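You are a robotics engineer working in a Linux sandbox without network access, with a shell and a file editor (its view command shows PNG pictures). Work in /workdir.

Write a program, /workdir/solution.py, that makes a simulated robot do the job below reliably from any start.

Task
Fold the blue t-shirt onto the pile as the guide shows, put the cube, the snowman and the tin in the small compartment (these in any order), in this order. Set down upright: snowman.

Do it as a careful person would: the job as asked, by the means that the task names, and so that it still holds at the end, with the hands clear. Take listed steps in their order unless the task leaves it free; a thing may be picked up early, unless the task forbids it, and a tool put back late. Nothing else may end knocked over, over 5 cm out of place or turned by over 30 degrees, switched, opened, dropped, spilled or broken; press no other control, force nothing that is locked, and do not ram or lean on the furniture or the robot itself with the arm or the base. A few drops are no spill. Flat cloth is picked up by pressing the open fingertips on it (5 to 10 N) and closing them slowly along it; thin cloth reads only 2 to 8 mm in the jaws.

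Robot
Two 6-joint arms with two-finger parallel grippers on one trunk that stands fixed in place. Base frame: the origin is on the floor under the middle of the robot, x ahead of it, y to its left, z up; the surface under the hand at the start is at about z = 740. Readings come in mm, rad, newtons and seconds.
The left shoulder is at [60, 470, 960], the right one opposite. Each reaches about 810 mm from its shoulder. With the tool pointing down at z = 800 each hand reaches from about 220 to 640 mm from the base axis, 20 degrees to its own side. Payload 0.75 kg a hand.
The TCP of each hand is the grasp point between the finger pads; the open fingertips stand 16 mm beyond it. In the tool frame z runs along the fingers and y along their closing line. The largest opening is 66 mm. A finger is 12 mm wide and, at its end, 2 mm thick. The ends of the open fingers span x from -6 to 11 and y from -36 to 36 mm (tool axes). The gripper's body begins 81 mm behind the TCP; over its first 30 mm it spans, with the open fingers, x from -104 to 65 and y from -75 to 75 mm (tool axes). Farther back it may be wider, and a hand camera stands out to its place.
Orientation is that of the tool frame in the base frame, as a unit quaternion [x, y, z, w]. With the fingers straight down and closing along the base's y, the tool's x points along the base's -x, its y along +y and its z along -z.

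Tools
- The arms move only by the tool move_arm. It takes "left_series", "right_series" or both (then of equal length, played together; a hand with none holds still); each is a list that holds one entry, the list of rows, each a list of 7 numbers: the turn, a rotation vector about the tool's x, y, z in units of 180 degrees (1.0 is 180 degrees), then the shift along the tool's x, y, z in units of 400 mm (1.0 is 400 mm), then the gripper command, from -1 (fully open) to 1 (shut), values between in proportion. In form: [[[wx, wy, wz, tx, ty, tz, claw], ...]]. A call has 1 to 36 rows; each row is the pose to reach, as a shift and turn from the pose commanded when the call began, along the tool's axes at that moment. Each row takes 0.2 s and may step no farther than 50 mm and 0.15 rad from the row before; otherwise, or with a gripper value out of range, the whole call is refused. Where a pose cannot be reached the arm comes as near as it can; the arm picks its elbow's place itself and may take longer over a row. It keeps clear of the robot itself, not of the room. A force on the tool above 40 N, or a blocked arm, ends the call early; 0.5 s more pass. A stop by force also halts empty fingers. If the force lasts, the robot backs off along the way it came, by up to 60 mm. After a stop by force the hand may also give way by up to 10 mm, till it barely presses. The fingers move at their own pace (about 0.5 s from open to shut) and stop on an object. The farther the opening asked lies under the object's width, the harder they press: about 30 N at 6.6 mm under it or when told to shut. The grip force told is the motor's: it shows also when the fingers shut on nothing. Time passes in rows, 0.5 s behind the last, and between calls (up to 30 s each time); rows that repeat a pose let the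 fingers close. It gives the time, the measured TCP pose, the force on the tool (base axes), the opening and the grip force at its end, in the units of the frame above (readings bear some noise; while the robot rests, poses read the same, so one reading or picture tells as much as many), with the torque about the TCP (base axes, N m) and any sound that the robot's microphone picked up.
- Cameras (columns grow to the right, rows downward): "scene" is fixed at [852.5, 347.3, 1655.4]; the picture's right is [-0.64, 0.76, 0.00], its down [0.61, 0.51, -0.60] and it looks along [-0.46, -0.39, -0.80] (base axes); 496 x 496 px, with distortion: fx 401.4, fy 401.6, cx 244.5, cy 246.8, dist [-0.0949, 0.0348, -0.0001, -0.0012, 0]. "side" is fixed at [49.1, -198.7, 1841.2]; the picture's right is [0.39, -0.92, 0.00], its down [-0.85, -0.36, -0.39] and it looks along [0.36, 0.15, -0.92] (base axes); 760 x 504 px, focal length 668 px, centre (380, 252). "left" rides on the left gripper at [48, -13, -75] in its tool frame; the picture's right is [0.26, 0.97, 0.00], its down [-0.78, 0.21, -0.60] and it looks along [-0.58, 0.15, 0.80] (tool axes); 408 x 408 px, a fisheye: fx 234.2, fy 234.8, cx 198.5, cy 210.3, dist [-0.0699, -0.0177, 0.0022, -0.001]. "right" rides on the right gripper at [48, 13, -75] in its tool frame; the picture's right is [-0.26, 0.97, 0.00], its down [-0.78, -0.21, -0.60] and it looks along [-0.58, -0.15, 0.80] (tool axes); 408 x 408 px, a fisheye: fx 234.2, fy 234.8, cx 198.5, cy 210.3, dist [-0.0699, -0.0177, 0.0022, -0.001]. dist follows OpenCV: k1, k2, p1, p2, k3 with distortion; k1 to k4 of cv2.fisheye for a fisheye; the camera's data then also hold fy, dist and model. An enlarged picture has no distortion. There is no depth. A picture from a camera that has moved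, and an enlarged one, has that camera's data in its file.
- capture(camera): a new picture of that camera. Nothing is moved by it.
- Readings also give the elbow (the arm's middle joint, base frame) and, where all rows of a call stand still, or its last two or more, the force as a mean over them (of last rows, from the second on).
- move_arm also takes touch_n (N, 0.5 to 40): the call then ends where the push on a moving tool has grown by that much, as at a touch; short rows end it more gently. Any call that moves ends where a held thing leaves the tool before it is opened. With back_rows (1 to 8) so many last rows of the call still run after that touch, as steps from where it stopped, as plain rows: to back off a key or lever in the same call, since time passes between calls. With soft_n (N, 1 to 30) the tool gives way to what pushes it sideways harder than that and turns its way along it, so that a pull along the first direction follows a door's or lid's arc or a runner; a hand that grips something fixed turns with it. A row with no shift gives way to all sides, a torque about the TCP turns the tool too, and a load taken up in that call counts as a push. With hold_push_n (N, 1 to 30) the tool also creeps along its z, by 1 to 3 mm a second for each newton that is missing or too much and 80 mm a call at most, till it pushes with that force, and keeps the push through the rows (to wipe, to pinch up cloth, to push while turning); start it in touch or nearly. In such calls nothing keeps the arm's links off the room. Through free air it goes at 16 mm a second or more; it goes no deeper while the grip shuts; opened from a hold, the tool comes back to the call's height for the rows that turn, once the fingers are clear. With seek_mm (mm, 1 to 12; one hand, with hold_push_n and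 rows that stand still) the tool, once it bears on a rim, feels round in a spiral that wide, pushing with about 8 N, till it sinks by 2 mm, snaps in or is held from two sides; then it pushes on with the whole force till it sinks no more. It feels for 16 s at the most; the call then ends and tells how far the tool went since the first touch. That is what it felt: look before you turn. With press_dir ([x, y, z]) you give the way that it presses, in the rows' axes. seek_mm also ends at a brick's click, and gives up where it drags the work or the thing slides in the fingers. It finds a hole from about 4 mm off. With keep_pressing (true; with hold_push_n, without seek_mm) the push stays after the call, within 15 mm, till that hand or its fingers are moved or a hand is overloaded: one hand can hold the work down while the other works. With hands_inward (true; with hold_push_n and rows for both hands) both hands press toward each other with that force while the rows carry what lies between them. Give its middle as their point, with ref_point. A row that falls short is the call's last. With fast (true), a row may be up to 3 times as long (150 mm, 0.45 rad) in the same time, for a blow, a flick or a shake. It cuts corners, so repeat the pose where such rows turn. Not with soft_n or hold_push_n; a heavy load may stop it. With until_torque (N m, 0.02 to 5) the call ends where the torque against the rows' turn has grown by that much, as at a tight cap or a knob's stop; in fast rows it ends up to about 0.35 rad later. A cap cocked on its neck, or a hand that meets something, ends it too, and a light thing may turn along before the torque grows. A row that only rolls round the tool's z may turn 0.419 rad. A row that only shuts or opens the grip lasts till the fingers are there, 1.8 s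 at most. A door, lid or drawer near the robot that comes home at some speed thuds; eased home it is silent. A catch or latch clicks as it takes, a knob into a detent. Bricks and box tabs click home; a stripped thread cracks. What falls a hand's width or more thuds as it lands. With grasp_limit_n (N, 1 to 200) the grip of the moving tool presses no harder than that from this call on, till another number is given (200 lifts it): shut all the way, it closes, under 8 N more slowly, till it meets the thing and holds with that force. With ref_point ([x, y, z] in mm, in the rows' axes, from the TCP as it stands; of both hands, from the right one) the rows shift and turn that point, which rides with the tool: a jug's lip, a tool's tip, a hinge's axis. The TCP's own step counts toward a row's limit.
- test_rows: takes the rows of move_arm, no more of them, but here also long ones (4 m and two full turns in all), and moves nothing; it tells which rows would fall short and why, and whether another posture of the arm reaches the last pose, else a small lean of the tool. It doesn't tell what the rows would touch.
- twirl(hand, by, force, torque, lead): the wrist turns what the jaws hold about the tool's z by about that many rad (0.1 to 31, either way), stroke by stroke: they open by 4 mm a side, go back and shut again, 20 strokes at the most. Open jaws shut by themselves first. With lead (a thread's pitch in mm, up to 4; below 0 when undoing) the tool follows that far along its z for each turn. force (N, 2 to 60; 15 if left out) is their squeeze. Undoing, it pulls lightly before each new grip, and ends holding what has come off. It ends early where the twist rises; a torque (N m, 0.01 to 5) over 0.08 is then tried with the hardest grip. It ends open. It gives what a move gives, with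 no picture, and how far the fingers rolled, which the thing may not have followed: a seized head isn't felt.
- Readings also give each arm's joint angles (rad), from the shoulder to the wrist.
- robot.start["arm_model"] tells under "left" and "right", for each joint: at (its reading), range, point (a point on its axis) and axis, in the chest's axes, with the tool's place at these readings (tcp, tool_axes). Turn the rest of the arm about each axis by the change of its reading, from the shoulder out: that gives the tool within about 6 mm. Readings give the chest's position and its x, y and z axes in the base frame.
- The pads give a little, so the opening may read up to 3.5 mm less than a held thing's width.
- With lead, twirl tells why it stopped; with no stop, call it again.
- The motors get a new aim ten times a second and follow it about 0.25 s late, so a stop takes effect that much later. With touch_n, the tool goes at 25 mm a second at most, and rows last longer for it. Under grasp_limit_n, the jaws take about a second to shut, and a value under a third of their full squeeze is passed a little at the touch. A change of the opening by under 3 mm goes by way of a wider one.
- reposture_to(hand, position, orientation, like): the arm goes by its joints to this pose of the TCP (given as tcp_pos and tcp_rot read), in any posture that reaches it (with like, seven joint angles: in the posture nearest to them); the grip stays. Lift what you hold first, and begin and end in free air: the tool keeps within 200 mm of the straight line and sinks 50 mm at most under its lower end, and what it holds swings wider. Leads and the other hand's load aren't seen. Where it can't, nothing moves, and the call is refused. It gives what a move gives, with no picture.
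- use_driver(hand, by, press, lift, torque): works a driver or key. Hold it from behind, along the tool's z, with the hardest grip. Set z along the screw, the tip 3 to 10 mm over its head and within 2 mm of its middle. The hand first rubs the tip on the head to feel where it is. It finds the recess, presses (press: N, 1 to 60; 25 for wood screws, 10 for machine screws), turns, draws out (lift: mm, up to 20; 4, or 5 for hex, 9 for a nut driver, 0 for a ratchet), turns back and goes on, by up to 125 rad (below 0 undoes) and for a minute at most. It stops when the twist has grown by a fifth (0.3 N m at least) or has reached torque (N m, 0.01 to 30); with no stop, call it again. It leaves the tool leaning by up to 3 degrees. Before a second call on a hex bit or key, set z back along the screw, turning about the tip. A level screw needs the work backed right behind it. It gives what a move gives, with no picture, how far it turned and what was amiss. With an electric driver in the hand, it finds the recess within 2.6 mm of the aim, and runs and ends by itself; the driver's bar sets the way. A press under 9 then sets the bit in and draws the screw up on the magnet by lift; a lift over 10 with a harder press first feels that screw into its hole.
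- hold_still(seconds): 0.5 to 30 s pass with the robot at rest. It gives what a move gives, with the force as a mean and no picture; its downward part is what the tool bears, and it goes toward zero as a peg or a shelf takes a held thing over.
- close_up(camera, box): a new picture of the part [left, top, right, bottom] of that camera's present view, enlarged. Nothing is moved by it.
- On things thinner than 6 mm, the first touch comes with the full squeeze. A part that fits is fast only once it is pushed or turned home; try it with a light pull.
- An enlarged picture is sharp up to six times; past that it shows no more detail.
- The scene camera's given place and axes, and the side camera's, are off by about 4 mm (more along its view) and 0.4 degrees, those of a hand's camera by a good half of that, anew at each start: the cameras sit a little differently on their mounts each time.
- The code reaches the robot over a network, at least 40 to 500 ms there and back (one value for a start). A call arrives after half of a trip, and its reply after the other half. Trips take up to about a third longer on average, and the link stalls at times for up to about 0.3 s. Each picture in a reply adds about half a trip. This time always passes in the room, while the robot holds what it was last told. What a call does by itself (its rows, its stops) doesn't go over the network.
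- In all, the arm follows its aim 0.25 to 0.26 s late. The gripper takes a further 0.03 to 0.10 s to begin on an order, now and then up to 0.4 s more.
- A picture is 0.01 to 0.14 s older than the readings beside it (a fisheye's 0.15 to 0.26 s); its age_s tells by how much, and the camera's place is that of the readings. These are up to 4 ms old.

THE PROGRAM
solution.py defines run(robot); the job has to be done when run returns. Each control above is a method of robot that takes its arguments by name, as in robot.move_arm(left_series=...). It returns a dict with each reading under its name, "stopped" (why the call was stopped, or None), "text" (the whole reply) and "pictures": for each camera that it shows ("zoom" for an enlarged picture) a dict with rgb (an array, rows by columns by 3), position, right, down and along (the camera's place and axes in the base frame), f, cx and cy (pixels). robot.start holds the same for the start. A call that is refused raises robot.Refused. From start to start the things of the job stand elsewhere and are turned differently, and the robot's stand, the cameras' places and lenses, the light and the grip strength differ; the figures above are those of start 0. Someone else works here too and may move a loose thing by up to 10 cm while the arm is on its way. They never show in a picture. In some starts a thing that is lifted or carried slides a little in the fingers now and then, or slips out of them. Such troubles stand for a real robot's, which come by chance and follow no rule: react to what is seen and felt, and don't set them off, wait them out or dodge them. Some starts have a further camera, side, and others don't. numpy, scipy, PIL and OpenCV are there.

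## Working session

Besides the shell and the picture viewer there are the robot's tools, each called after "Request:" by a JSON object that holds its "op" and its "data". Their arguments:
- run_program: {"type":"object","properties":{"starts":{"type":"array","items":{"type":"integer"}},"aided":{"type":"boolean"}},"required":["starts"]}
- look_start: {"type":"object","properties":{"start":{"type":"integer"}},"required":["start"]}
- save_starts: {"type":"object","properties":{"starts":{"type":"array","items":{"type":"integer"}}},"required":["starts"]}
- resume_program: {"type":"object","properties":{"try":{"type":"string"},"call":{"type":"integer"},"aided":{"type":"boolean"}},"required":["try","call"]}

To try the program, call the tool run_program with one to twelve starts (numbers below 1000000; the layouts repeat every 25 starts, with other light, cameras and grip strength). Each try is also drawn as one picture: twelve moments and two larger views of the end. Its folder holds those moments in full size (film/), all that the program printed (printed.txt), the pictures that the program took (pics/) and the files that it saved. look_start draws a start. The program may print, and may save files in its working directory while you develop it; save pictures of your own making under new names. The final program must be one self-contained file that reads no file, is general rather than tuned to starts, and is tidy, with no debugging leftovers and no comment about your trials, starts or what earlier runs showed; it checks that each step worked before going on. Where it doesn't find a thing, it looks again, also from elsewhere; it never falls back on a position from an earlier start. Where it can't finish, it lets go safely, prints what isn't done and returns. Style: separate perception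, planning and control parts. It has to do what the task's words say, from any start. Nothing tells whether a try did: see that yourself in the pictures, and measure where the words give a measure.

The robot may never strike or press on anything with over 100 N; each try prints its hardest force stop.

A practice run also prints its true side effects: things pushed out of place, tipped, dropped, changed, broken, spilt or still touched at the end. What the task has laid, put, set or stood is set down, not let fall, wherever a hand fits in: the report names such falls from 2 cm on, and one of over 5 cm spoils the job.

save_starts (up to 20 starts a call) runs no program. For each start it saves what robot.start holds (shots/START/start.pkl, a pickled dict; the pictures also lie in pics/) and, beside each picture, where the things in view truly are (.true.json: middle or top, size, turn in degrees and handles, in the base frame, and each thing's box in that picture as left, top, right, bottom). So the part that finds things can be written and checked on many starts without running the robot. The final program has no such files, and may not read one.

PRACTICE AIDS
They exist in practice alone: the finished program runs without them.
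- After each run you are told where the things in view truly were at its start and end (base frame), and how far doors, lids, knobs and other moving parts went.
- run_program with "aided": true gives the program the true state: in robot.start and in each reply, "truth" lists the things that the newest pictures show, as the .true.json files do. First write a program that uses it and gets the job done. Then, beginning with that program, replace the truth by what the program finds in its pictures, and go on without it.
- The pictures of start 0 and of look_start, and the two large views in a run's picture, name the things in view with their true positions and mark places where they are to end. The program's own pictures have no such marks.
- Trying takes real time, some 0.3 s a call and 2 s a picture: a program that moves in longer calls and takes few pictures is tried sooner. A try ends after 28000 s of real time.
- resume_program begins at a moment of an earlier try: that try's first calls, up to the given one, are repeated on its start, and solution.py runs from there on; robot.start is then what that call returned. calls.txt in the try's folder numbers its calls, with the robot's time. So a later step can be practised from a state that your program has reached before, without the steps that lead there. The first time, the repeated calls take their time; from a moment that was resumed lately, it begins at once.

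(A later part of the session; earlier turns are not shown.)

View /workdir/tmp/m.png

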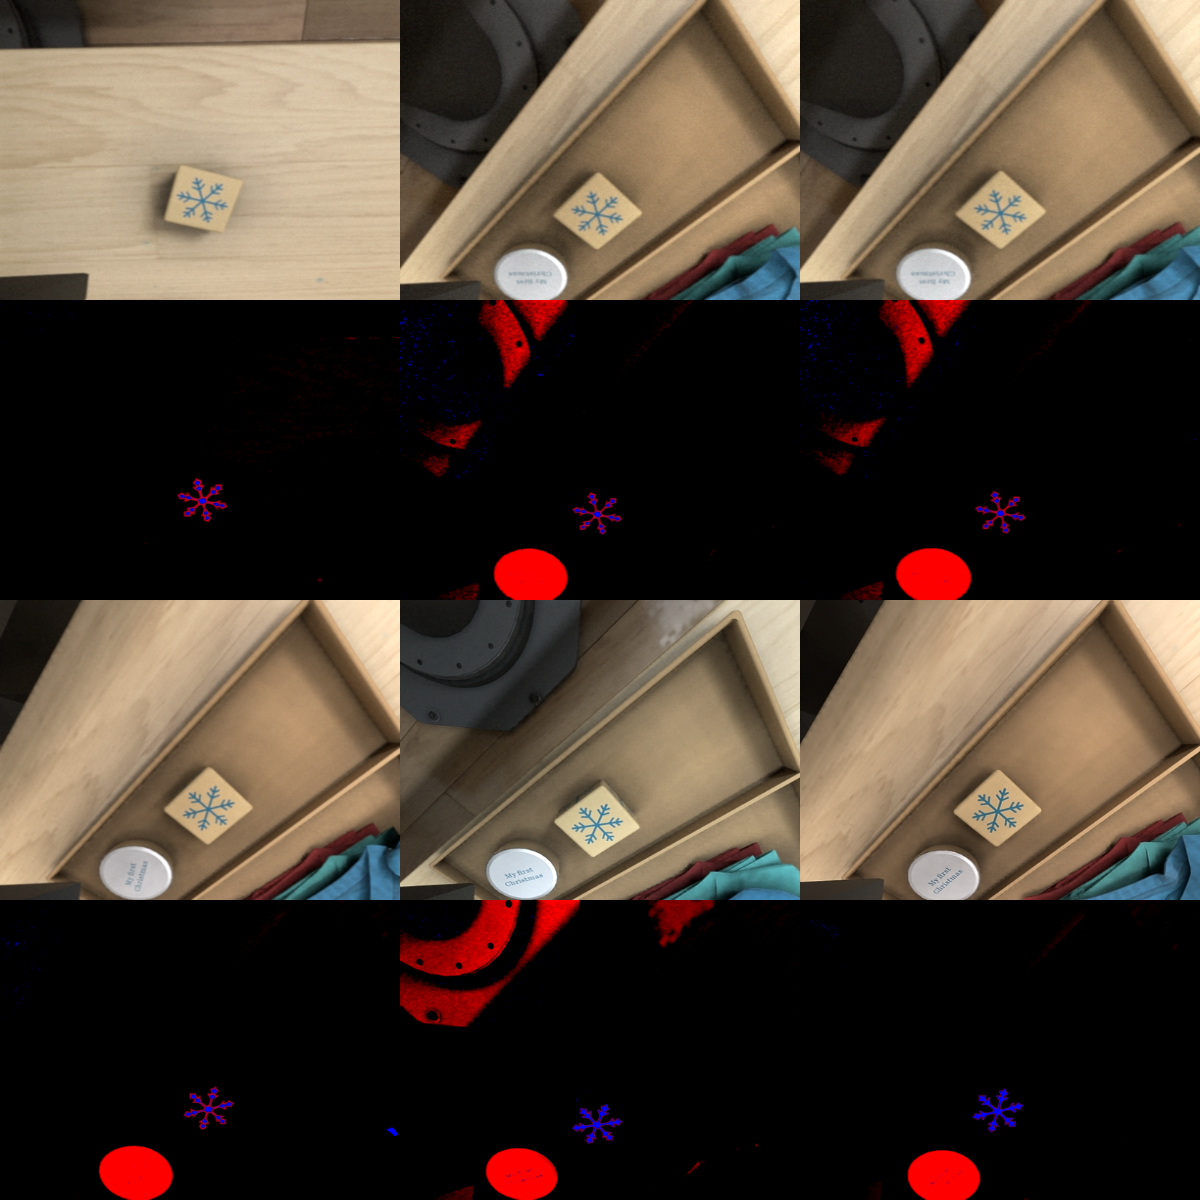

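```bash
cd /workdir; wc -l src/*.py dev/y_common.py dev/z_smooth.py dev/dbg.py; cat build.sh; cat src/h_job.py
```

```text
   278 src/a_geometry.py
   156 src/b_calib.py
   192 src/c_cloth.py
   212 src/d_things.py
   237 src/e_plan0.py
   293 src/e_plan1.py
   237 src/f_control.py
   146 src/f_hands.py
    69 src/g_setup.py
    95 src/g_sight.py
   307 src/h_job.py
    53 dev/y_common.py
    37 dev/z_smooth.py
    53 dev/dbg.py
  2365 total
#!/bin/bash
cd /workdir
if [ -n "$1" ]; then cat src/*.py dev/dbg.py "$@" > solution.py; else cat src/*.py > solution.py; fi
python3 -m py_compile solution.py && wc -l solution.py
# ======================================================================================================================
# The job
# ======================================================================================================================

class Job:
    WORK_LEFT, WORK_RIGHT = 290.0, -245.0

    def __init__(self, rig):
        self.rig, self.sight = rig, None
        self.home, self.stacked, self.loaded = None, False, []

    def survey(self):
        map_table(self.rig)
        for hand in HANDS:
            calibrate(self.rig, hand)
            stand_by(self.rig, hand)
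        self.sight = Sight(self.rig)
        self.sight.see_shirt()
        self.sight.see_hamper(self.sight.middle + (30, -380))
        self.sight.search(KINDS)

    def attempt(self, step, *arguments, tries=3):
        """Tries a step again, with free hands, as long as it runs into trouble."""
        for left in range(tries - 1, -1, -1):
            try:
                return step(*arguments)
            except Trouble:
                self.free_hands()
                if not left:
                    raise

    def free_hands(self):
        """Lays down over the table whatever the hands hold, lets go and lifts them."""
        arms, ways, lifts = self.rig.arms, {}, {}
        for hand, arm in arms.items():
            held, arm.least_gap, arm.trim = arm.least_gap, None, np.zeros(6)
            if held == CLOTH_GAP and arm.position[2] > TABLE + 30:
                middle = self.sight.middle + (0, SIDE[hand] * 110)
                ways[hand] = [(at(middle + (x, 0), z), yaw_of(arm.rotation))
                              for x, z in ((30, arm.position[2]), (-70, TABLE + 25))]
            if held or arm.position[2] < TABLE + 110:
                lifts[hand] = 80 * UP
        if ways:
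            self.rig.glide(**ways)
        if lifts:
            let_go(self.rig, lifts, max(max(arms[hand].gap for hand in lifts) + 12, 30))

    # Making room

    def clear_table(self):
        """Moves the small things and the hamper aside, as far as they are where the shirt is to be spread."""
        sight, shoulder = self.sight, self.rig.arms["left"].chain.shoulder[:2]
        for kind in sorted(KINDS, key=lambda kind: norm(sight.things[kind].xy - shoulder)):
            self.attempt(self.park, kind, tries=4)
        self.attempt(self.make_hamper_room)

    def park(self, kind):
        sight, chain = self.sight, self.rig.arms["left"].chain
        if sight.see_thing(kind).xy[1] > self.WORK_LEFT:
            return
        grid, obstacles = Grid((180, 680), (280, 660), 2.0), sight.obstacles(kind)
        pictures = look_down(self.rig, np.array([sight.middle[0], 460.0]), 240, 420, ("left",))[0]
        spots = parking_spots(chain, wood_mask(*grid.view(pictures, TABLE)), grid, obstacles, sight.edge + 55)
        if not spots:
            raise Trouble(f"there is no free place for the {kind.name}")
        self.move_thing(Transfer(chain, sight.see_thing(kind), spots, obstacles), TABLE)

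    def move_thing(self, plan, floor):
        kind = plan.thing.kind
        pick_up(self.rig, plan)
        set_down(self.rig, plan)
        self.sight.things[kind].xy = plan.goal[:2]
        if not self.sight.see_closely([kind], plan.goal[:2], floor):
            raise Trouble(f"the {kind.name} does not stand where it was set down")

    def make_hamper_room(self):
        hamper = self.sight.see_hamper()
        intrusion = hamper.world(*Hamper.rim(20.0)[0].T)[:, 1].max() - self.WORK_RIGHT
        if intrusion > 0:
            self.move_hamper([(hamper.origin[0], hamper.origin[1] - intrusion - 25, wrap(hamper.angle))])

    def move_hamper(self, poses):
        """Slides the hamper on from where it was just seen, and checks that it got there."""
        hamper = self.sight.hamper
        hamper.angle = wrap(hamper.angle - 90) + 90
        self.home = self.home or (*hamper.origin, hamper.angle)
        slide_hamper(self.rig, hamper, poses)
        hamper = self.sight.see_hamper(poses[-1], self.stacked)
        if norm(hamper.origin - poses[-1][:2]) > 20 or abs(wrap(hamper.angle - poses[-1][2])) > 10:
            raise Trouble("the hamper did not follow the hand")

    def turn_hamper(self, goal, lane):
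        """Takes the hamper to a pose; it is turned round on the way, with its middle no farther left than `lane`."""
        hamper = self.sight.see_hamper(with_shirt=self.stacked)
        angle, poses = wrap(hamper.angle - 90) + 90, [goal]
        if abs(angle - goal[2]) > 45:
            place = max(405.0, self.sight.edge + 150), min(hamper.origin[1], goal[1], lane)
            poses = [(*place, angle), (*place, goal[2]), (goal[0], place[1], goal[2]), goal]
        self.move_hamper(poses)

    # Spreading the shirt

    def spread(self):
        """Works the shirt till it lies flat, face down, with its hem toward the robot."""
        tried = []
        for done in range(14):
            shirt = self.sight.see_shirt()
            hem = len(shirt.points) > SPREAD_AREA and shirt.square_end((222, 278), range(360))
            sleeves = min(len(shirt.sleeve(side)) for side in (1, -1)) if hem else 0
            flat = hem and shirt.length > 322 and sleeves > (3000 if done < 6 else 1500)
            if flat and abs(wrap(shirt.frame.angle)) < 15 and not shirt.print_shows:
                return shirt
            halved = sleeves > 700 and abs(wrap(shirt.frame.angle)) > 140
            name, step, grips = self.way_to_spread(shirt, halved, tried)
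            tried.append(name)
            try:
                step(grips)
            except Trouble:
                self.free_hands()
        raise Trouble("the t-shirt does not come to lie flat")

    def way_to_spread(self, shirt, halved, tried):
        """The most promising way that the hands can reach, and that has not just been tried twice."""
        ways, opened = [], len(shirt.points) > SPREAD_AREA
        turn_over = opened and shirt.print_shows and not halved and "other side" not in tried[-2:]
        if halved:
            ways.append(("folded shoulders", self.lay_by_shoulders, folded_shoulder_grips(shirt)))
        if opened and not turn_over:
            ways.append(("shoulders", self.lay_by_shoulders, open_shoulder_grips(shirt)))
            ways.append(("sleeves", self.lay_by_sleeves, sleeve_grips(shirt)))
        name, step = ("other side", self.turn_over) if turn_over else ("one corner", self.lay_by_corner)
        corners = first_grips(shirt)[:3]
        ways += [(name, step, dict(right=corners[(k + tried.count(name) // 2) % len(corners)])) for k in range(2)]
        for way in ways:
            fresh = tried[-2:] != [way[0]] * 2 or way[0] == name
            if way[2] and fresh and orient_grips(self.rig.arms, way[2], self.rig.guide) < 250:
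                return way
        return "middle", self.bring_to_middle, shirt

    def bring_to_middle(self, shirt):
        """The hand that reaches it best takes the shirt by a corner and draws it to the middle."""
        choices = [(hand, corner_grip(shirt, tip, 15.0, 46.0)) for hand in HANDS for tip, _ in shirt.tips()]
        hand, grip = min(choices, key=lambda choice: orient_grips(self.rig.arms, dict([choice]), self.rig.guide))
        stand_by(self.rig, OTHER[hand])
        pinch(self.rig, {hand: grip}, 45)
        yaw, goal = yaw_of(grip.rotation), self.sight.middle + (0, -SIDE[hand] * 40)
        self.rig.glide(**{hand: [(at(grip.point, 960), yaw), (at(goal, 1000), yaw), (at(goal - (70, 0), 790), yaw)]})
        let_go(self.rig, {hand: 80 * UP})

    def drag_out(self, twist):
        """The right hand hangs the shirt and drags it to the right, so that the other sleeve trails."""
        x, arm = self.sight.near + 150, self.rig.arms["right"]
        stand_by(self.rig, "left")
        way = [((x, 0, 1050), 50), ((x - 20, 130, 1190), 60), ((x - 20, 170, 1080), 60), ((x, 50, 1030), 55),
               ((x, -230, 950), 35)]
        self.rig.glide(right=[(arm.position + 90 * UP, yaw_of(arm.rotation))] + [(p, yaw + twist) for p, yaw in way])
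        centre = np.array([x, 40.0])
        return Shirt(Grid.around(centre, 170), look_down(self.rig, centre, 170, 330, ("left",)))

    def turn_over(self, grips):
        """Changes the sleeve that the right hand holds, so that the shirt comes to lie with its other side up."""
        rig = self.rig
        stand_by(rig, "left")
        pinch(rig, grips, 45, 2)
        shirt = self.drag_out(0)
        stand_by(rig, "left")
        rig.glide(right=[(at(rig.arms["right"].position + (0, 60, 0), TABLE + 30), 35)])
        let_go(rig, dict(right=90 * UP))
        self.lay_by_corner(dict(right=corner_grip(shirt, trailing_corner(shirt)[0])))

    def lay_by_corner(self, grips):
        """The right hand drags the shirt out by a corner, and the left hand takes the end that trails."""
        stand_by(self.rig, "left")
        pinch(self.rig, grips, 45, 2)
        for twist in (0, -50):
            shirt = self.drag_out(twist)
            corner, is_cuff = trailing_corner(shirt)
            if is_cuff:
                break
        self.lay_by_sleeves(dict(left=corner_grip(shirt, corner)), twist)

    def lay_by_sleeves(self, grips, twist=0.0):
        """Hangs the shirt by both sleeves and lays it toward the robot. The shoulders come to lie over the body."""
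        rig, near = self.rig, self.sight.near
        left, right = rig.arms["left"], rig.arms["right"]
        pinch(rig, grips, tries=2)
        span = min(norm(left.position - right.position) + 30, 290)
        rig.glide(lean=15, left=[(left.position + 60 * UP, yaw_of(left.rotation)), ((near + 270, span / 2, 1040), -60)],
                  right=[(right.position + 40 * UP, yaw_of(right.rotation)), ((near + 270, -span / 2, 1040), 60 + twist)])
        span = stretch(rig, 430)
        rig.glide(lean=15, **abreast(rig, [(near + 320, 0, 990), (near + 180, 0, 830), (near + 50, 0, 756)], span))
        let_go(rig, {hand: np.array([0, SIDE[hand] * 15, 60]) for hand in HANDS}, 35)

    def lay_by_shoulders(self, grips):
        """Hangs the shirt by its shoulders and lays it away from the robot, hem first."""
        rig, near = self.rig, self.sight.near
        pinch(rig, grips, tries=2)
        span = np.clip(norm(rig.arms["left"].position - rig.arms["right"].position), 225, 265)
        rig.glide(**{hand: [(arm.position + 50 * UP, yaw_of(arm.rotation))]
                     + [((near + x, SIDE[hand] * span / 2, z), -SIDE[hand] * 72) for x, z in ((100, 1000), (5, 1100))]
                     for hand, arm in rig.arms.items()})
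        span = stretch(rig, 315, 6)
        stations = [(near - 25, 0, 1060), (near + 60, 0, 1000), (near + 190, 0, 830), (near + 280, 0, 750)]
        rig.glide(**abreast(rig, stations, span))
        lay_off(rig, {hand: direction(0) for hand in HANDS}, 28)

    # Folding it

    def see_in_frame(self, shirt):
        """Looks at the shirt again, in the frame that it had when it lay flat."""
        now = self.sight.see_shirt()
        now.set_frame(shirt.frame)
        now.width = shirt.width
        return now

    def fold_side(self, shirt, hand):
        """Folds the side next to a hand in, by its cuff and, if that does not follow, by the corner of its hem."""
        rig, side = self.rig, SIDE[hand]
        for _ in range(5):
            if len(shirt.sleeve(side)) > 300:
                grip, plan = cuff_grip(shirt, side), cuff_fold_steps
            elif (side * shirt.v[shirt.u < 70]).max() > HEM_LINE + 24:
                grip, plan = hem_grip(shirt, side), hem_fold_steps
            else:
                return shirt
            self.fold_in(shirt, hand, grip, plan)
            shirt = self.see_in_frame(shirt)
        raise Trouble("a side of the t-shirt does not stay folded in")

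    def fold_in(self, shirt, hand, grip, plan):
        try:
            pinch(self.rig, {hand: grip}, tries=2)
            take_over(self.rig, {hand: plan(self.rig.arms[hand], shirt, grip, SIDE[hand])})
            lay_off(self.rig, {hand: -SIDE[hand] * shirt.frame.across}, 32)
        except Trouble:
            self.free_hands()

    def fold(self):
        """Spreads the shirt, folds its sides in and then folds it along its length. Gives the packet."""
        shirt = self.spread()
        for hand in HANDS:
            shirt = self.fold_side(shirt, hand)
        for _ in range(3):
            if not 120 < shirt.centre_on_sides(15, 280) < 180 or shirt.u.max() < 300:
                break
            shirt.length = shirt.u.max()
            grips = collar_grips(shirt)
            try:
                pinch(self.rig, grips, tries=2)
                take_over(self.rig, length_fold_steps(self.rig.arms, shirt, grips))
                lay_off(self.rig, {hand: -shirt.frame.along for hand in HANDS}, 36)
                return self.see_packet(shirt.frame)
            except Trouble:
                self.free_hands()
                shirt = self.see_in_frame(shirt)
        raise Trouble("the t-shirt does not lie folded to the pile's size")

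    def see_packet(self, frame):
        packet = self.sight.see_shirt(TABLE + 10)
        packet.set_frame(frame)
        packet.centre_on_sides(packet.u.min() + 25, packet.u.max() - 45)
        if not (150 < np.ptp(packet.u) < 205 and 135 < np.ptp(packet.v) < 200):
            raise Trouble("the t-shirt does not lie folded to the pile's size")
        return packet

    def stack(self):
        """Folds the shirt, brings the hamper beside it and lays it on the pile."""
        rig, sight = self.rig, self.sight
        self.clear_table()
        packet = self.fold()
        right_edge = packet.points[:, 1].min()
        self.attempt(self.turn_hamper, (max(372.0, sight.edge + 50), right_edge - 145, 180.0), right_edge - 215)
        pile = pile_on(sight.hamper, sight.hamper_pictures)
        self.pile = sight.hamper.local(pile.frame.origin), pile.frame.angle - sight.hamper.angle
        carry = Carry(self.see_packet(packet.frame))
        pinch(rig, carry.grips, 40, 2)
        take_over(rig, carry.steps(rig.arms, pile.frame, TABLE, Hamper.PILE_TOP))
        draw_out(rig, {hand: -SIDE[hand] * pile.frame.across for hand in HANDS}, 46, Carry.BITE + 8)
        self.stacked, sight.shirt = True, None

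    # Filling the small compartment

    def load(self, kind):
        sight = self.sight
        spot = compartment_spot(sight.see_hamper(with_shirt=True), kind)
        thing = sight.see_thing(kind)
        self.move_thing(Transfer(self.rig.arms["left"].chain, thing, [spot], sight.obstacles(kind)), Hamper.FLOOR)
        self.loaded.append(kind)

    def do(self):
        self.survey()
        self.attempt(self.stack)
        self.attempt(self.turn_hamper, (max(425.0, self.sight.edge + 165), 0.0, 180.0), 0.0)
        self.smooth()
        for kind in KINDS:
            self.attempt(self.load, kind, tries=4)
        self.attempt(self.turn_hamper, self.home, -250.0)

    def smooth(self):
        pass


def run(robot):
    job = Job(Rig(robot))
    job.do()
    for hand in HANDS:
        stand_by(job.rig, hand)
```

```bash
cd /workdir; cat src/e_plan0.py src/e_plan1.py
```

```text
# ======================================================================================================================
# Planning: postures
# ======================================================================================================================

ROW_SECONDS, ROW_EASY_TURN = 0.2, 0.135


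class Step:
    """A waypoint of one hand. What is left out stays as it is; `press` is the force to bear on what lies below."""

    def __init__(self, position=None, rotation=None, opening=None, press=0.0, speed=230.0, seconds=0.0):
        self.position = None if position is None else np.array(position, float)
        self.rotation, self.opening, self.press, self.speed, self.seconds = rotation, opening, press, speed, seconds


def bearing(chain, position):
    """The heading from an arm's shoulder to a point."""
    return heading(np.asarray(position)[:2] - chain.shoulder[:2])


def posture_guess(chain, position, rotation):
    """Joint angles with the elbow up, near those for this pose."""
    toward, sense = bearing(chain, position), chain.axes[0, 2]
    yaw = heading(-left_of(rotation[:2, 1]))
    return np.array([sense * np.radians(toward), 0.3, 1.6, 0.0, 1.1, -sense * np.radians(wrap(yaw - toward))])


def hidden_share(chain, q, eye, points):
    """The share of the points that an arm in this posture hides from the eye."""
    tip, rot, _, joints = chain.forward(q)
    body = tip - 125 * rot[:, 2]
    parts = [(joints[0] - 60 * UP, joints[1], 70), (joints[1], joints[2], 55), (joints[2], joints[4], 55),
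             (joints[4], body, 70), (body, body - 50 * rot[:, 0], 90), (body, tip, 45)]
    rays = unit(points - eye)
    hidden = np.zeros(len(points), bool)
    for a, b, radius in parts:
        offsets = np.linspace(a, b, 8) - eye
        hidden |= ((offsets ** 2).sum(1) - (rays @ offsets.T) ** 2 < radius ** 2).any(1)
    return hidden.mean()


def rest_pose(chain, hand, eye, points):
    """A pose beside the work from which the arm hides the least of these points."""
    bearings = (0, 30, 60, 90, 115) if hand == "left" else (0, 20, 40)
    options = []
    for toward in bearings:
        for radius, z in ((250, 940), (430, 920)):
            position = at(chain.shoulder[:2] + radius * direction(toward), z)
            q = chain.inverse(position, tool(toward), posture_guess(chain, position, tool(toward)))
            options.append((hidden_share(chain, q, eye, points) + abs(toward) * 2e-4, position, tool(toward)))
    return min(options, key=lambda option: option[0])[1:]


def clearance(arms, poses):
    """The room between the two arms at these poses, given by hand."""
    (a, a_radii), (b, b_radii) = [arms[hand].chain.balls(*poses[hand]) for hand in HANDS]
    return (np.linalg.norm(a[:, None] - b, axis=-1) - a_radii[:, None] - b_radii).min()


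def kept_apart(arms, ways, room=14.0):
    """Tips the hands of two lists of Steps away from each other wherever they would come too close."""
    for pair in zip(*[ways[hand] for hand in HANDS]):
        axis = at(left_of(unit((pair[0].position - pair[1].position)[:2])), 0)
        for angle in np.radians(np.arange(0, 25, 1.0)):
            poses = {hand: (step.position, turn(SIDE[hand] * angle * axis) @ step.rotation)
                     for hand, step in zip(HANDS, pair)}
            if clearance(arms, poses) > room:
                break
        for hand, step in zip(HANDS, pair):
            step.rotation = poses[hand][1]
    return ways


def leaned(chain, position, rotation):
    """The rotation, pitched about its closing line just as far as the arm needs to reach the position."""
    options = [rotation @ turn([0, np.radians(sense * lean), 0]) for lean in np.arange(0, 46, 2.5) for sense in (-1, 1)]
    strains = chain.strain(np.asarray(position, float), np.array(options)[:, :, 2])
    return options[np.maximum(strains, 0).argmin()]


def tilted(chain, position, yaw, lean=0.0):
    """The hand at this yaw, leaning away from its shoulder by as near to `lean` as the arm can."""
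    toward = direction(bearing(chain, position))
    leans = np.radians(np.arange(-15.0, 80.0, 0.5))
    strains = chain.strain(np.asarray(position, float), np.c_[np.outer(np.sin(leans), toward), -np.cos(leans)])
    best = leans[(np.maximum(strains, 0) + 0.01 * np.abs(leans - np.radians(lean))).argmin()]
    return turn(-best * at(left_of(toward), 0)) @ tool(yaw)


def eased(chain, position, rotation):
    """The rotation, tipped toward or away from the shoulder just as far as the arm needs to reach the position."""
    axis = at(left_of(direction(bearing(chain, position))), 0)
    angles = np.radians([sense * angle for angle in np.arange(0, 50, 1.5) for sense in (-1, 1)])
    options = np.array([turn(angle * axis) @ rotation for angle in angles])
    return options[np.maximum(chain.strain(np.asarray(position, float), options[:, :, 2]), 0).argmin()]


def reachable(chain, position, rotation, **more):
    """The Step to a pose; where tipping the hand is not enough to reach it, it lies a little nearer to the shoulder."""
    for nearer in range(0, 31, 3):
        place = position + nearer * unit(chain.shoulder - position) * (1, 1, 0)
        step = Step(place, eased(chain, place, rotation), **more)
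        if chain.strain(place, step.rotation[:, 2]) <= 0 or norm(place - chain.shoulder) < 600:
            break
    return step


def yaw_of(rotation):
    """The yaw that a leaning hand has once it is set upright."""
    axis = np.cross(rotation[:, 2], -UP)
    return heading(-(turn(unit(axis) * np.arccos(np.clip(-rotation[2, 2], -1, 1))) @ rotation)[:, 0])


def lean_of(rotation):
    return float(np.degrees(np.arccos(np.clip(-rotation[2, 2], -1, 1))))


class Grip:
    """Where to take hold: the point, the heading to close along and how far that may be off, and the opening.

    With `scoop` the fingers slant toward that heading by so many degrees, with `pitch` across it. The hand goes on to
    `end` as it closes.
    """

    def __init__(self, point, closing, opening, slack=20.0, z=TABLE + 2, scoop=0.0, pitch=0.0, yaw=None):
        self.point, self.closing, self.opening = np.array(point[:2], float), closing, opening
        self.slack, self.z, self.scoop, self.pitch, self.yaw = slack, z, scoop, pitch, yaw
        self.end, self.rotation = self.point, None

    @classmethod
    def on_edge(cls, edge, inward, bite, margin=7.0, **more):
        """One finger lands `bite` inside a cloth's edge and stays there while the other sweeps the edge up to it."""
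        grip = cls(edge + (bite - margin) / 2 * inward, heading(inward), bite + margin, **more)
        grip.opening /= np.cos(np.radians(grip.scoop))
        grip.end = edge + (bite - 2) * inward
        return grip

    def deeper(self):
        """The same grip with a larger bite."""
        grip, inward = copy.copy(self), unit(self.end - self.point)
        grip.point, grip.end, grip.opening = self.point + 5 * inward, self.end + 9 * inward, self.opening + 8
        return grip

    def options(self, chain, guide):
        """Rotations of the hand for this grip, the best first, each with its cost."""
        position, options = at(self.point, self.z), []
        pitches = np.arange(-35.0, 46.0, 5.0)
        for offset in np.arange(-self.slack, self.slack + 1, 5.0):
            slant = turn(-np.radians(self.scoop) * at(direction(self.closing + offset + 90), 0))
            for yaw in (self.closing + offset + 90, self.closing + offset - 90):
                if self.yaw is not None and abs(wrap(yaw - self.yaw)) > 90:
                    continue
                roll = abs(wrap(yaw - bearing(chain, position)))
                fingers = np.c_[np.outer(np.sin(np.radians(pitches)), direction(yaw)), -np.cos(np.radians(pitches))]
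                for pitch, strain in zip(pitches, chain.strain(position, fingers @ slant.T)):
                    cost = 20 * max(strain, 0) + 0.4 * abs(pitch - self.pitch) + 0.5 * abs(offset) + 0.15 * roll
                    options.append((cost + 3 * max(0, roll - 120), yaw, pitch, slant))
        options.sort(key=lambda option: option[0])
        options = [(cost, slant @ tool(yaw, pitch)) for cost, yaw, pitch, slant in options[:150]]
        return [(cost + 3 * max(-guide.room(*chain.balls(position, rotation)), 0), rotation)
                for cost, rotation in options]


def orient_grips(arms, grips, guide):
    """Gives each Grip its rotation, such that two hands stay clear of each other. Returns the cost."""
    options = {hand: grip.options(arms[hand].chain, guide) for hand, grip in grips.items()}
    if len(grips) == 1:
        (hand, grip), = grips.items()
        cost, grip.rotation = min(options[hand], key=lambda option: option[0])
        return cost
    balls = {hand: [arms[hand].chain.balls(at(grips[hand].end, grips[hand].z), rotation) for _, rotation in choice]
             for hand, choice in options.items()}
    left, right = [np.array([centres for centres, _ in balls[hand]], np.float32) for hand in HANDS]
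    radii = balls["left"][0][1]
    rooms = np.array([(np.linalg.norm(one[:, None] - right[:, None], axis=-1) - radii[:, None] - radii).min((1, 2))
                      for one in left])
    costs = np.add.outer(*[[cost for cost, _ in options[hand]] for hand in HANDS]) + 8 * np.maximum(18 - rooms, 0)
    for hand, index in zip(HANDS, np.unravel_index(costs.argmin(), costs.shape)):
        grips[hand].rotation = options[hand][index][1]
    return costs.min()


def glide_steps(arms, ways, speed, lean):
    """One Step a row for each hand along its way, a list of (position, yaw); the hands lean as their reach asks."""
    count = max(map(len, ways.values()))
    marks = np.linspace(0, count, 12 * count + 1)
    poses, cost = {}, np.full(len(marks) - 1, 1e-6)
    for hand, way in ways.items():
        arm = arms[hand]
        knots = np.array([[*arm.position, yaw_of(arm.rotation)]] + [[*position, yaw] for position, yaw in way])
        toward = np.array([bearing(arm.chain, knot) for knot in knots])
        knots[:, 3] = toward + wrap(knots[:, 3] - toward)
        path = np.array([np.interp(marks, np.arange(len(knots)), column) for column in knots.T]).T
        shifts = np.linalg.norm(np.diff(path[:, :3], axis=0), axis=1)
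        rotations = [tilted(arm.chain, point[:3], point[3], lean) for point in path]
        mismatch = turn_vector(rotations[0].T @ arm.rotation)
        fading = np.clip(1 - np.r_[0, np.cumsum(shifts + 1e-3)] / min(90.0, shifts.sum() + 1e-3), 0, 1)
        rotations = [rotation @ turn(share * mismatch) for rotation, share in zip(rotations, fading)]
        turns = np.array([norm(turn_vector(a.T @ b)) for a, b in zip(rotations, rotations[1:])])
        cost = np.maximum(cost, np.maximum(shifts / (speed * ROW_SECONDS), turns / ROW_EASY_TURN))
        poses[hand] = path[:, :3], rotations
    clock = np.r_[0, np.cumsum(cost)]
    ticks = np.interp(np.linspace(0, clock[-1], int(np.ceil(clock[-1])) + 1)[1:], clock, np.arange(len(marks)))
    steps = {hand: [] for hand in ways}
    for tick in ticks:
        k = min(int(tick), len(marks) - 2)
        for hand, (path, rotations) in poses.items():
            rotation = rotations[k] @ turn((tick - k) * turn_vector(rotations[k].T @ rotations[k + 1]))
            steps[hand].append(Step(path[k] + (tick - k) * (path[k + 1] - path[k]), rotation))
    return steps


def view_pose(chain, target, height, closest=150.0, guide=None):
    """A pose from which the hand's camera looks down on the target, past the fingers, as steeply as it can."""
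    toward = bearing(chain, target)
    for back in np.arange(closest, 600, 10.0):
        eye = at(np.asarray(target)[:2] - back * direction(toward), TABLE + height)
        rotation = tool(toward, np.degrees(np.arctan2(back, height)) - 5)
        position = eye - rotation @ (48, 0, -91)
        clear = guide is None or guide.room(*chain.balls(position, rotation)) > 15
        if clear and chain.strain(position, rotation[:, 2]) < -8:
            break
    return position, rotation


def calibration_poses(chain, hand):
    """Varied poses low over the table, from which the hand's camera sees bare wood."""
    poses = []
    for x, y, z, twist, pitch in ((400, 230, 900, 0, 0), (320, 190, 880, -65, 0), (480, 170, 890, 10, 30),
                                  (430, 110, 880, 70, 0), (330, 0, 880, -40, 25), (470, 40, 890, 20, 35),
                                  (380, 90, 870, -70, 10), (520, 260, 890, 55, 15)):
        position = np.array([x, SIDE[hand] * y, z], float)
        rotation = tool(bearing(chain, position) + SIDE[hand] * twist, pitch)
        poses.append((position, leaned(chain, position, rotation)))
    return poses


# ======================================================================================================================
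# Planning: the shirt
# ======================================================================================================================

SPREAD_AREA = 48000
FOLD_LINE, HEM_LINE, CUFF_SHIFT = 73.0, 68.0, 18.0


def corner_grip(shirt, corner, depth=13.0, opening=36.0, slack=45.0, pitch=0.0):
    """Closes across a corner of the cloth."""
    inward = shirt.inward(corner)
    return Grip(corner + depth * inward, heading(inward) + 90, opening, slack, pitch=pitch)


def first_grips(shirt):
    """Where the right hand may take the shirt to hang it, the best first: a cuff, or else what sticks out."""
    middle, tips = shirt.points.mean(0), [tip for tip, _ in shirt.tips()]
    corners = sorted(tips, key=lambda tip: 0.25 * (tip - middle)[1] - norm(tip - middle))
    if len(shirt.points) > 36000:
        cuffs = [shirt.on_outline(lower)[0] for lower, _ in shirt.cuffs()]
        corners = sorted(cuffs, key=lambda cuff: cuff[1]) + sorted(tips, key=lambda tip: tip[1] - 0.3 * tip[0])
    return [corner_grip(shirt, corner, 15.0, 46.0, slack=30.0, pitch=22.0) for corner in corners]


def sleeve_grips(shirt):
    """A cuff that shows, and the corner that the outline reaches from there after both shoulders' length."""
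    for lower, upper in shirt.cuffs():
        sense, size = np.sign(upper - lower), len(shirt.outline)
        ends = [index for index in upper + sense * np.arange(370, 490) if shirt.is_corner(index, 45)]
        if ends:
            pair = sorted(shirt.on_outline(lower, max(ends, key=lambda end: shirt.bends[end % size])), key=lambda c: -c[1])
            if norm(pair[0] - pair[1]) > 260:
                return dict(zip(HANDS, [corner_grip(shirt, corner) for corner in pair]))
    return None


def trailing_corner(shirt):
    """Of a shirt dragged to the right: where to take its left end, and whether a cuff lies flat there."""
    leftmost = shirt.outline[shirt.outline[:, 1].argmax()]
    for index in sorted((a for a, _ in shirt.corners(38)), key=lambda a: -shirt.outline[a, 0]):
        run, end = shirt.straight_run(index, 1, 95)
        before, corner, after = shirt.on_outline(index - 40, index, index + 47)
        square = 70 < wrap(heading(after - corner) - heading(corner - before)) < 100
        if corner[1] > leftmost[1] - 15 and square and 47 < run < 92:
            return shirt.on_outline(index + (run if end > 0 else min(run - 20, 45)))[0], True
    return leftmost, False


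def folded_shoulder_grips(shirt):
    """With the shoulders folded down over the body, toward the robot: the sleeves' top edges beside the body."""
    frame, grips = shirt.frame, {}
    for side in (1, -1):
        tucked = shirt.sleeve_step(side) > 1.5
        v = side * (shirt.width / 2 + (12 if tucked else 17))
        slope = np.nan_to_num(shirt.along(v + side * 8)[0] - shirt.along(v - side * 4)[0]) / 12
        inward = unit(frame.along - side * frame.across * np.clip(slope, -0.3, 0.35))
        grips["left" if side * frame.across[1] > 0 else "right"] = Grip.on_edge(
            frame.world(shirt.along(v)[0], v), inward, 14 if tucked else 17, slack=15)
    return grips if all(np.isfinite(grip.point).all() for grip in grips.values()) else None


def open_shoulder_grips(shirt):
    """With the collar in the outline, on the side away from the robot: the sleeves' top edges beyond the seams."""
    tips, grips = shirt.collar(), {}
    if not tips or abs(wrap(heading(np.diff(shirt.on_outline(*tips), axis=0)[0]) - 90)) > 70:
        return None
    for hand, tip in zip(("right", "left"), tips):
        index = tip + SIDE[hand] * (shirt.straight_run(tip, SIDE[hand], 126, 70)[0] - 14)
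        before, edge, after = shirt.on_outline(index - 12, index, index + 12)
        grips[hand] = Grip.on_edge(edge, left_of(unit(after - before)), 16, slack=20)
    return grips


def arc(arm, start, end, height, count=8, twist=(0.0, 0.0, 0.0)):
    """Steps along half an ellipse, on which the hand also makes a turn, given as a vector in degrees."""
    steps = []
    for share in np.arange(1, count + 1) / count:
        position = start + (end - start) * (1 - np.cos(np.pi * share)) / 2 + UP * height * np.sin(np.pi * share)
        steps.append(reachable(arm.chain, position, turn(np.radians(twist) * share) @ arm.rotation, speed=150))
    return steps


def cuff_grip(shirt, side):
    """The outermost end of a sleeve of the flat shirt."""
    sleeve = shirt.sleeve(side)
    u = sleeve[(side * sleeve[:, 1]).argmax(), 0] - 16
    edge = shirt.frame.world(u, shirt.across(u)[(1 + side) // 2])
    return Grip.on_edge(edge, -side * shirt.frame.across, 22, slack=10, scoop=22)


def cuff_fold_steps(arm, shirt, grip, side):
    """Takes a cuff over the shirt, so that its side follows and comes to lie along the fold line."""
    frame = shirt.frame
    reach = side * frame.local(grip.end)[1] - FOLD_LINE
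    end = grip.end - side * frame.across * (2 * reach - 4) + CUFF_SHIFT * frame.along
    return arc(arm, at(grip.end, TABLE + 3), at(end, TABLE + 14.5 - 2.5 * side), 0.58 * reach)


def hem_grip(shirt, side):
    """The shirt's side at a corner of the hem."""
    u = shirt.u[(side * shirt.v - 0.4 * shirt.u).argmax()] + 14
    edge = shirt.frame.world(u, shirt.across(u)[(1 + side) // 2])
    return Grip.on_edge(edge, -side * shirt.frame.across, 17, slack=10, scoop=15, yaw=shirt.frame.angle)


def hem_fold_steps(arm, shirt, grip, side):
    """Takes a corner of the hem over the fold line; the fingers turn with it."""
    end = shirt.frame.world(14, side * (2 * HEM_LINE - shirt.width / 2 + 15))
    return arc(arm, at(grip.end, TABLE + 3), at(end, TABLE + 9), 42, 6, side * 32 * at(shirt.frame.along, 0))


def collar_grips(shirt):
    """The shoulders to both sides of the collar, once the sides are folded in."""
    frame, grips = shirt.frame, {}
    for hand, edge in zip(("right", "left"), shirt.across(shirt.length - 45)):
        v = SIDE[hand] * min(abs(edge) - 8, 70)
        grips[hand] = Grip.on_edge(frame.world(shirt.along(v)[1], v), direction(frame.angle + 180 + SIDE[hand] * 30), 18,
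                                   slack=10)
    return grips


def length_fold_steps(arms, shirt, grips):
    """Takes the shoulders over to the hem, so that the collar lies on top."""
    fold, ways = (shirt.length - 26) / 2, {}
    for hand, grip in grips.items():
        u, v = shirt.frame.local(grip.end)
        end = at(shirt.frame.world(2 * fold - u, v), TABLE + 18)
        ways[hand] = arc(arms[hand], at(grip.end, TABLE + 3), end, 95, 12, -SIDE[hand] * 50 * UP)
    return kept_apart(arms, ways)


class Carry:
    """Takes the folded shirt up by its sides at the collar's end, and lays it on the pile from the fold on.

    The packet's frame runs from the collar to the fold, the pile's from its middle to the collar.
    """

    BITE, SCOOP, STEEP, FOLD_AT, SPREAD = 28.0, 30.0, 75.0, -80.0, 0.0

    def __init__(self, packet):
        self.frame = frame = packet.frame
        self.fold = np.mean([packet.u[side * packet.v > 40].max() for side in (1, -1)]) - 2
        u = np.nanmean([packet.along(v)[0] for v in (-60, 60)]) + 26
        self.reach = self.fold - u
        self.grips = {hand: Grip.on_edge(frame.world(u, packet.across(u)[int(hand == "left")]),
                                         -SIDE[hand] * frame.across, self.BITE, 8, slack=0, scoop=self.SCOOP,
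                                         yaw=frame.angle) for hand in HANDS}

    def step(self, arm, position, slope, spin):
        """The hand turns with the cloth's slope, and by `spin` about the vertical."""
        side, angle = SIDE[arm.name], self.frame.angle + spin
        slant = np.radians(self.SCOOP + 18 * np.sin(np.radians(slope))) * at(direction(angle + 90 - side * 90), 0)
        return reachable(arm.chain, position, turn(-slant) @ tool(angle + 0.8 * side * slope), speed=140)

    def steps(self, arms, pile, floor, level):
        """From a packet that lies on the level `floor` to a pile whose top is at `level`."""
        spin, ways = wrap(pile.angle - self.frame.angle - 180), {}
        run, rise = self.reach * direction(self.STEEP)
        for hand, grip in self.grips.items():
            arm, way = arms[hand], []
            v = self.frame.local(grip.end)[1]
            for slope in np.linspace(0, self.STEEP, 8)[1:]:
                u, z = np.array([self.reach, self.reach - 2]) * direction(slope)
                wider = SIDE[hand] * self.SPREAD * slope / self.STEEP
                way.append(self.step(arm, at(self.frame.world(self.fold - u, v + wider), floor + 5 + z), slope, 0))
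            v, high = v + SIDE[hand] * self.SPREAD, max(floor, level) + rise + 22
            ends = at(self.frame.world(self.fold - run, v), high), at(pile.world(self.FOLD_AT + 8, -v), high)
            for share in np.r_[(1 - np.cos(np.linspace(0, np.pi, 15))) / 2, 1, 1, 1]:
                way.append(self.step(arm, ends[0] + share * (ends[1] - ends[0]), self.STEEP, share * spin))
            for slope in np.linspace(self.STEEP, 0, 8):
                u, z = np.array([self.reach, self.reach - 6]) * direction(slope)
                position = at(pile.world(self.FOLD_AT + u - 18 * (slope / self.STEEP) ** 2, -v), level + 8 + z)
                way.append(self.step(arm, position, slope, spin))
            ways[hand] = way
        return kept_apart(arms, ways)


# ======================================================================================================================
# Planning: the hamper and the small things
# ======================================================================================================================

def slide_steps(arm, hamper, poses):
    """For a hand that holds the hamper's divider: the Steps that take the hamper through poses of x, y and heading."""
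    last, steps = np.array([*hamper.origin, hamper.angle]), []
    for pose in np.array(poses, float):
        count = int(max(norm(pose[:2] - last[:2]) / 18, abs(pose[2] - last[2]) / 7)) + 2
        for x, y, angle in np.linspace(last, pose, count + 1)[1:]:
            position = at(Frame((x, y), angle).world(Hamper.DIVIDER, 0), TABLE + 12)
            yaw = yaw_of(arm.rotation) + angle - hamper.angle
            steps.append(Step(position, eased(arm.chain, position, leaned(arm.chain, position, tool(yaw)))))
        last = pose
    return steps


class Obstacles:
    """What stands about on the table, as upright posts in rows of x, y, radius and the height of the top."""

    def __init__(self, guide, things=(), shirt=None, hamper=None):
        posts = [(*thing.xy, thing.kind.width * (0.68 if thing.kind.square else 0.5), thing.floor + thing.kind.height)
                 for thing in things]
        if shirt is not None:
            posts += [(*point, 4.0, TABLE + 50) for point in shirt.outline[::10]]
        if hamper is not None:
            posts += [(*point, 1.0, Hamper.RIM) for point in hamper.world(*Hamper.rim(12.0)[0].T)]
            posts += [(*hamper.world(Hamper.DIVIDER, v), 1.0, Hamper.RIM) for v in range(-108, 109, 12)]
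            posts += [(*hamper.world(Hamper.PILE + 85, v), 6.0, Hamper.PILE_TOP + 30) for v in range(-80, 81, 10)]
        self.guide, self.posts = guide, np.array(posts + [(0.0, 0.0, 0.0, 0.0)])

    def room(self, centres, radii):
        """How far a set of balls stays off the posts, the guide and the table."""
        aside = np.linalg.norm(centres[:, None, :2] - self.posts[:, :2], axis=-1) - self.posts[:, 2]
        above = centres[:, None, 2] - self.posts[:, 3]
        rooms = np.where(above > 0, np.hypot(np.maximum(aside, 0), above), aside) - radii[:, None]
        return min(rooms.min(), self.guide.room(centres, radii), (centres[:, 2] - radii).min() - TABLE + 8)

    def hand_room(self, chain, position, rotation, opening):
        centres, radii = chain.balls(position, rotation)
        fingers = np.array([(0, side * (opening / 2 + 1 + back / 8), -back) for side in (-1, 1) for back in (3, 20, 40)])
        return self.room(np.r_[position + fingers @ rotation.T, centres[1:]], np.r_[[4.0, 6.0, 9.0] * 2, radii[1:]])

    def highest_between(self, start, end, margin):
        line = np.linspace(start[:2], end[:2], 30)
        aside = np.linalg.norm(line[:, None] - self.posts[:, :2], axis=-1).min(0) - self.posts[:, 2]
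        return np.max(self.posts[aside < margin, 3], initial=TABLE)


class Transfer:
    """How a hand takes a thing and sets it down at one of several spots, leaning alike at both so it stays upright.

    A spot is a point on the floor there with the yaws that the hand may have.
    """

    PAST_WAIST = 8.0

    def __init__(self, chain, thing, spots, obstacles):
        self.chain, self.thing, self.obstacles = chain, thing, obstacles
        self.opening, self.release = min(OPEN, thing.kind.width + 26), thing.kind.width + 9
        yaws = thing.angle + np.arange(0, 360, 90 if thing.kind.square else 15)
        plans = []
        for pitch in np.arange(0, 51, 5.0):
            take = min((self.pose(thing.waist, yaw, pitch, self.opening) for yaw in yaws), key=lambda pose: pose[0])
            puts = [self.pose(spot + thing.kind.waist * UP, yaw, pitch, self.release, self.errand(spot))
                    for spot, choice in spots for yaw in choice]
            put = min(puts, key=lambda pose: pose[0])
            plans.append((take[0] + put[0] + 0.6 * pitch, take[1:], put[1:]))
        self.cost, self.take, self.put = min(plans, key=lambda plan: plan[0])
        self.goal = self.put[0] - self.PAST_WAIST * self.put[1][:, 2] - thing.kind.waist * UP

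    def errand(self, spot):
        climb = self.obstacles.highest_between(self.thing.xy, spot, 60) - TABLE
        return 0.02 * norm(spot[:2] - self.thing.xy) + 0.2 * climb

    def pose(self, waist, yaw, pitch, opening, cost=0.0):
        """The cost, the position and the rotation for holding a thing's waist."""
        rotation = tool(yaw, pitch)
        position = waist + self.PAST_WAIST * rotation[:, 2]
        strain = self.chain.strain(np.array([position, position + 70 * UP]), np.array([rotation[:, 2]] * 2)).max()
        roll = abs(wrap(yaw - bearing(self.chain, position)))
        cost += 20 * max(strain + 3, 0) + 0.06 * roll + 3 * max(0, roll - 120)
        if cost < 400:
            cost += 4 * max(9 - self.obstacles.hand_room(self.chain, position, rotation, opening), 0)
        return cost, position, rotation

    def carry_steps(self):
        """Low over the table and whatever lies between, turning only about the vertical."""
        (start, first), (end, last) = self.take, self.put
        rise = self.obstacles.highest_between(start, end, 60) + 14 - self.thing.floor
        toward = [bearing(self.chain, position) for position in (start, end)]
        yaws = [angle + wrap(yaw_of(rotation) - angle) for angle, rotation in zip(toward, (first, last))]
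        steps = []
        for share in np.linspace(0, 1, 9):
            position = at(start + share * (end - start), start[2] + rise)
            rotation = turn(np.radians(share * (yaws[1] - yaws[0])) * UP) @ first
            steps.append(Step(position, eased(self.chain, position, rotation), speed=140))
        return steps


def parking_spots(chain, bare, grid, obstacles, nearest_x):
    """Spots on bare wood at the left, out of the way of the folding."""
    free = grow(bare, -40 / grid.pitch)
    points = table_points((max(nearest_x, 290), 601), (355, 571), 30)
    return [(point, [bearing(chain, point) + twist for twist in (-45, 0, 45)]) for point in points
            if grid.value(free, point) and obstacles.room(point[None] + 12 * UP, np.zeros(1)) > 19
            and (np.linalg.norm(obstacles.posts[:, :2] - point[:2], axis=1) > 100).all()
            and obstacles.guide.room(point[None], np.zeros(1)) > 80]


def compartment_spot(hamper, kind):
    """The things stand in a row along the small compartment; the fingers close along that row."""
    u, v = {TIN: (0, 62), CUBE: (6, -2), SNOWMAN: (2, -64)}[kind]
    return at(hamper.world(Hamper.COMPARTMENT + u, v), Hamper.FLOOR), [hamper.angle, hamper.angle + 180]
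```

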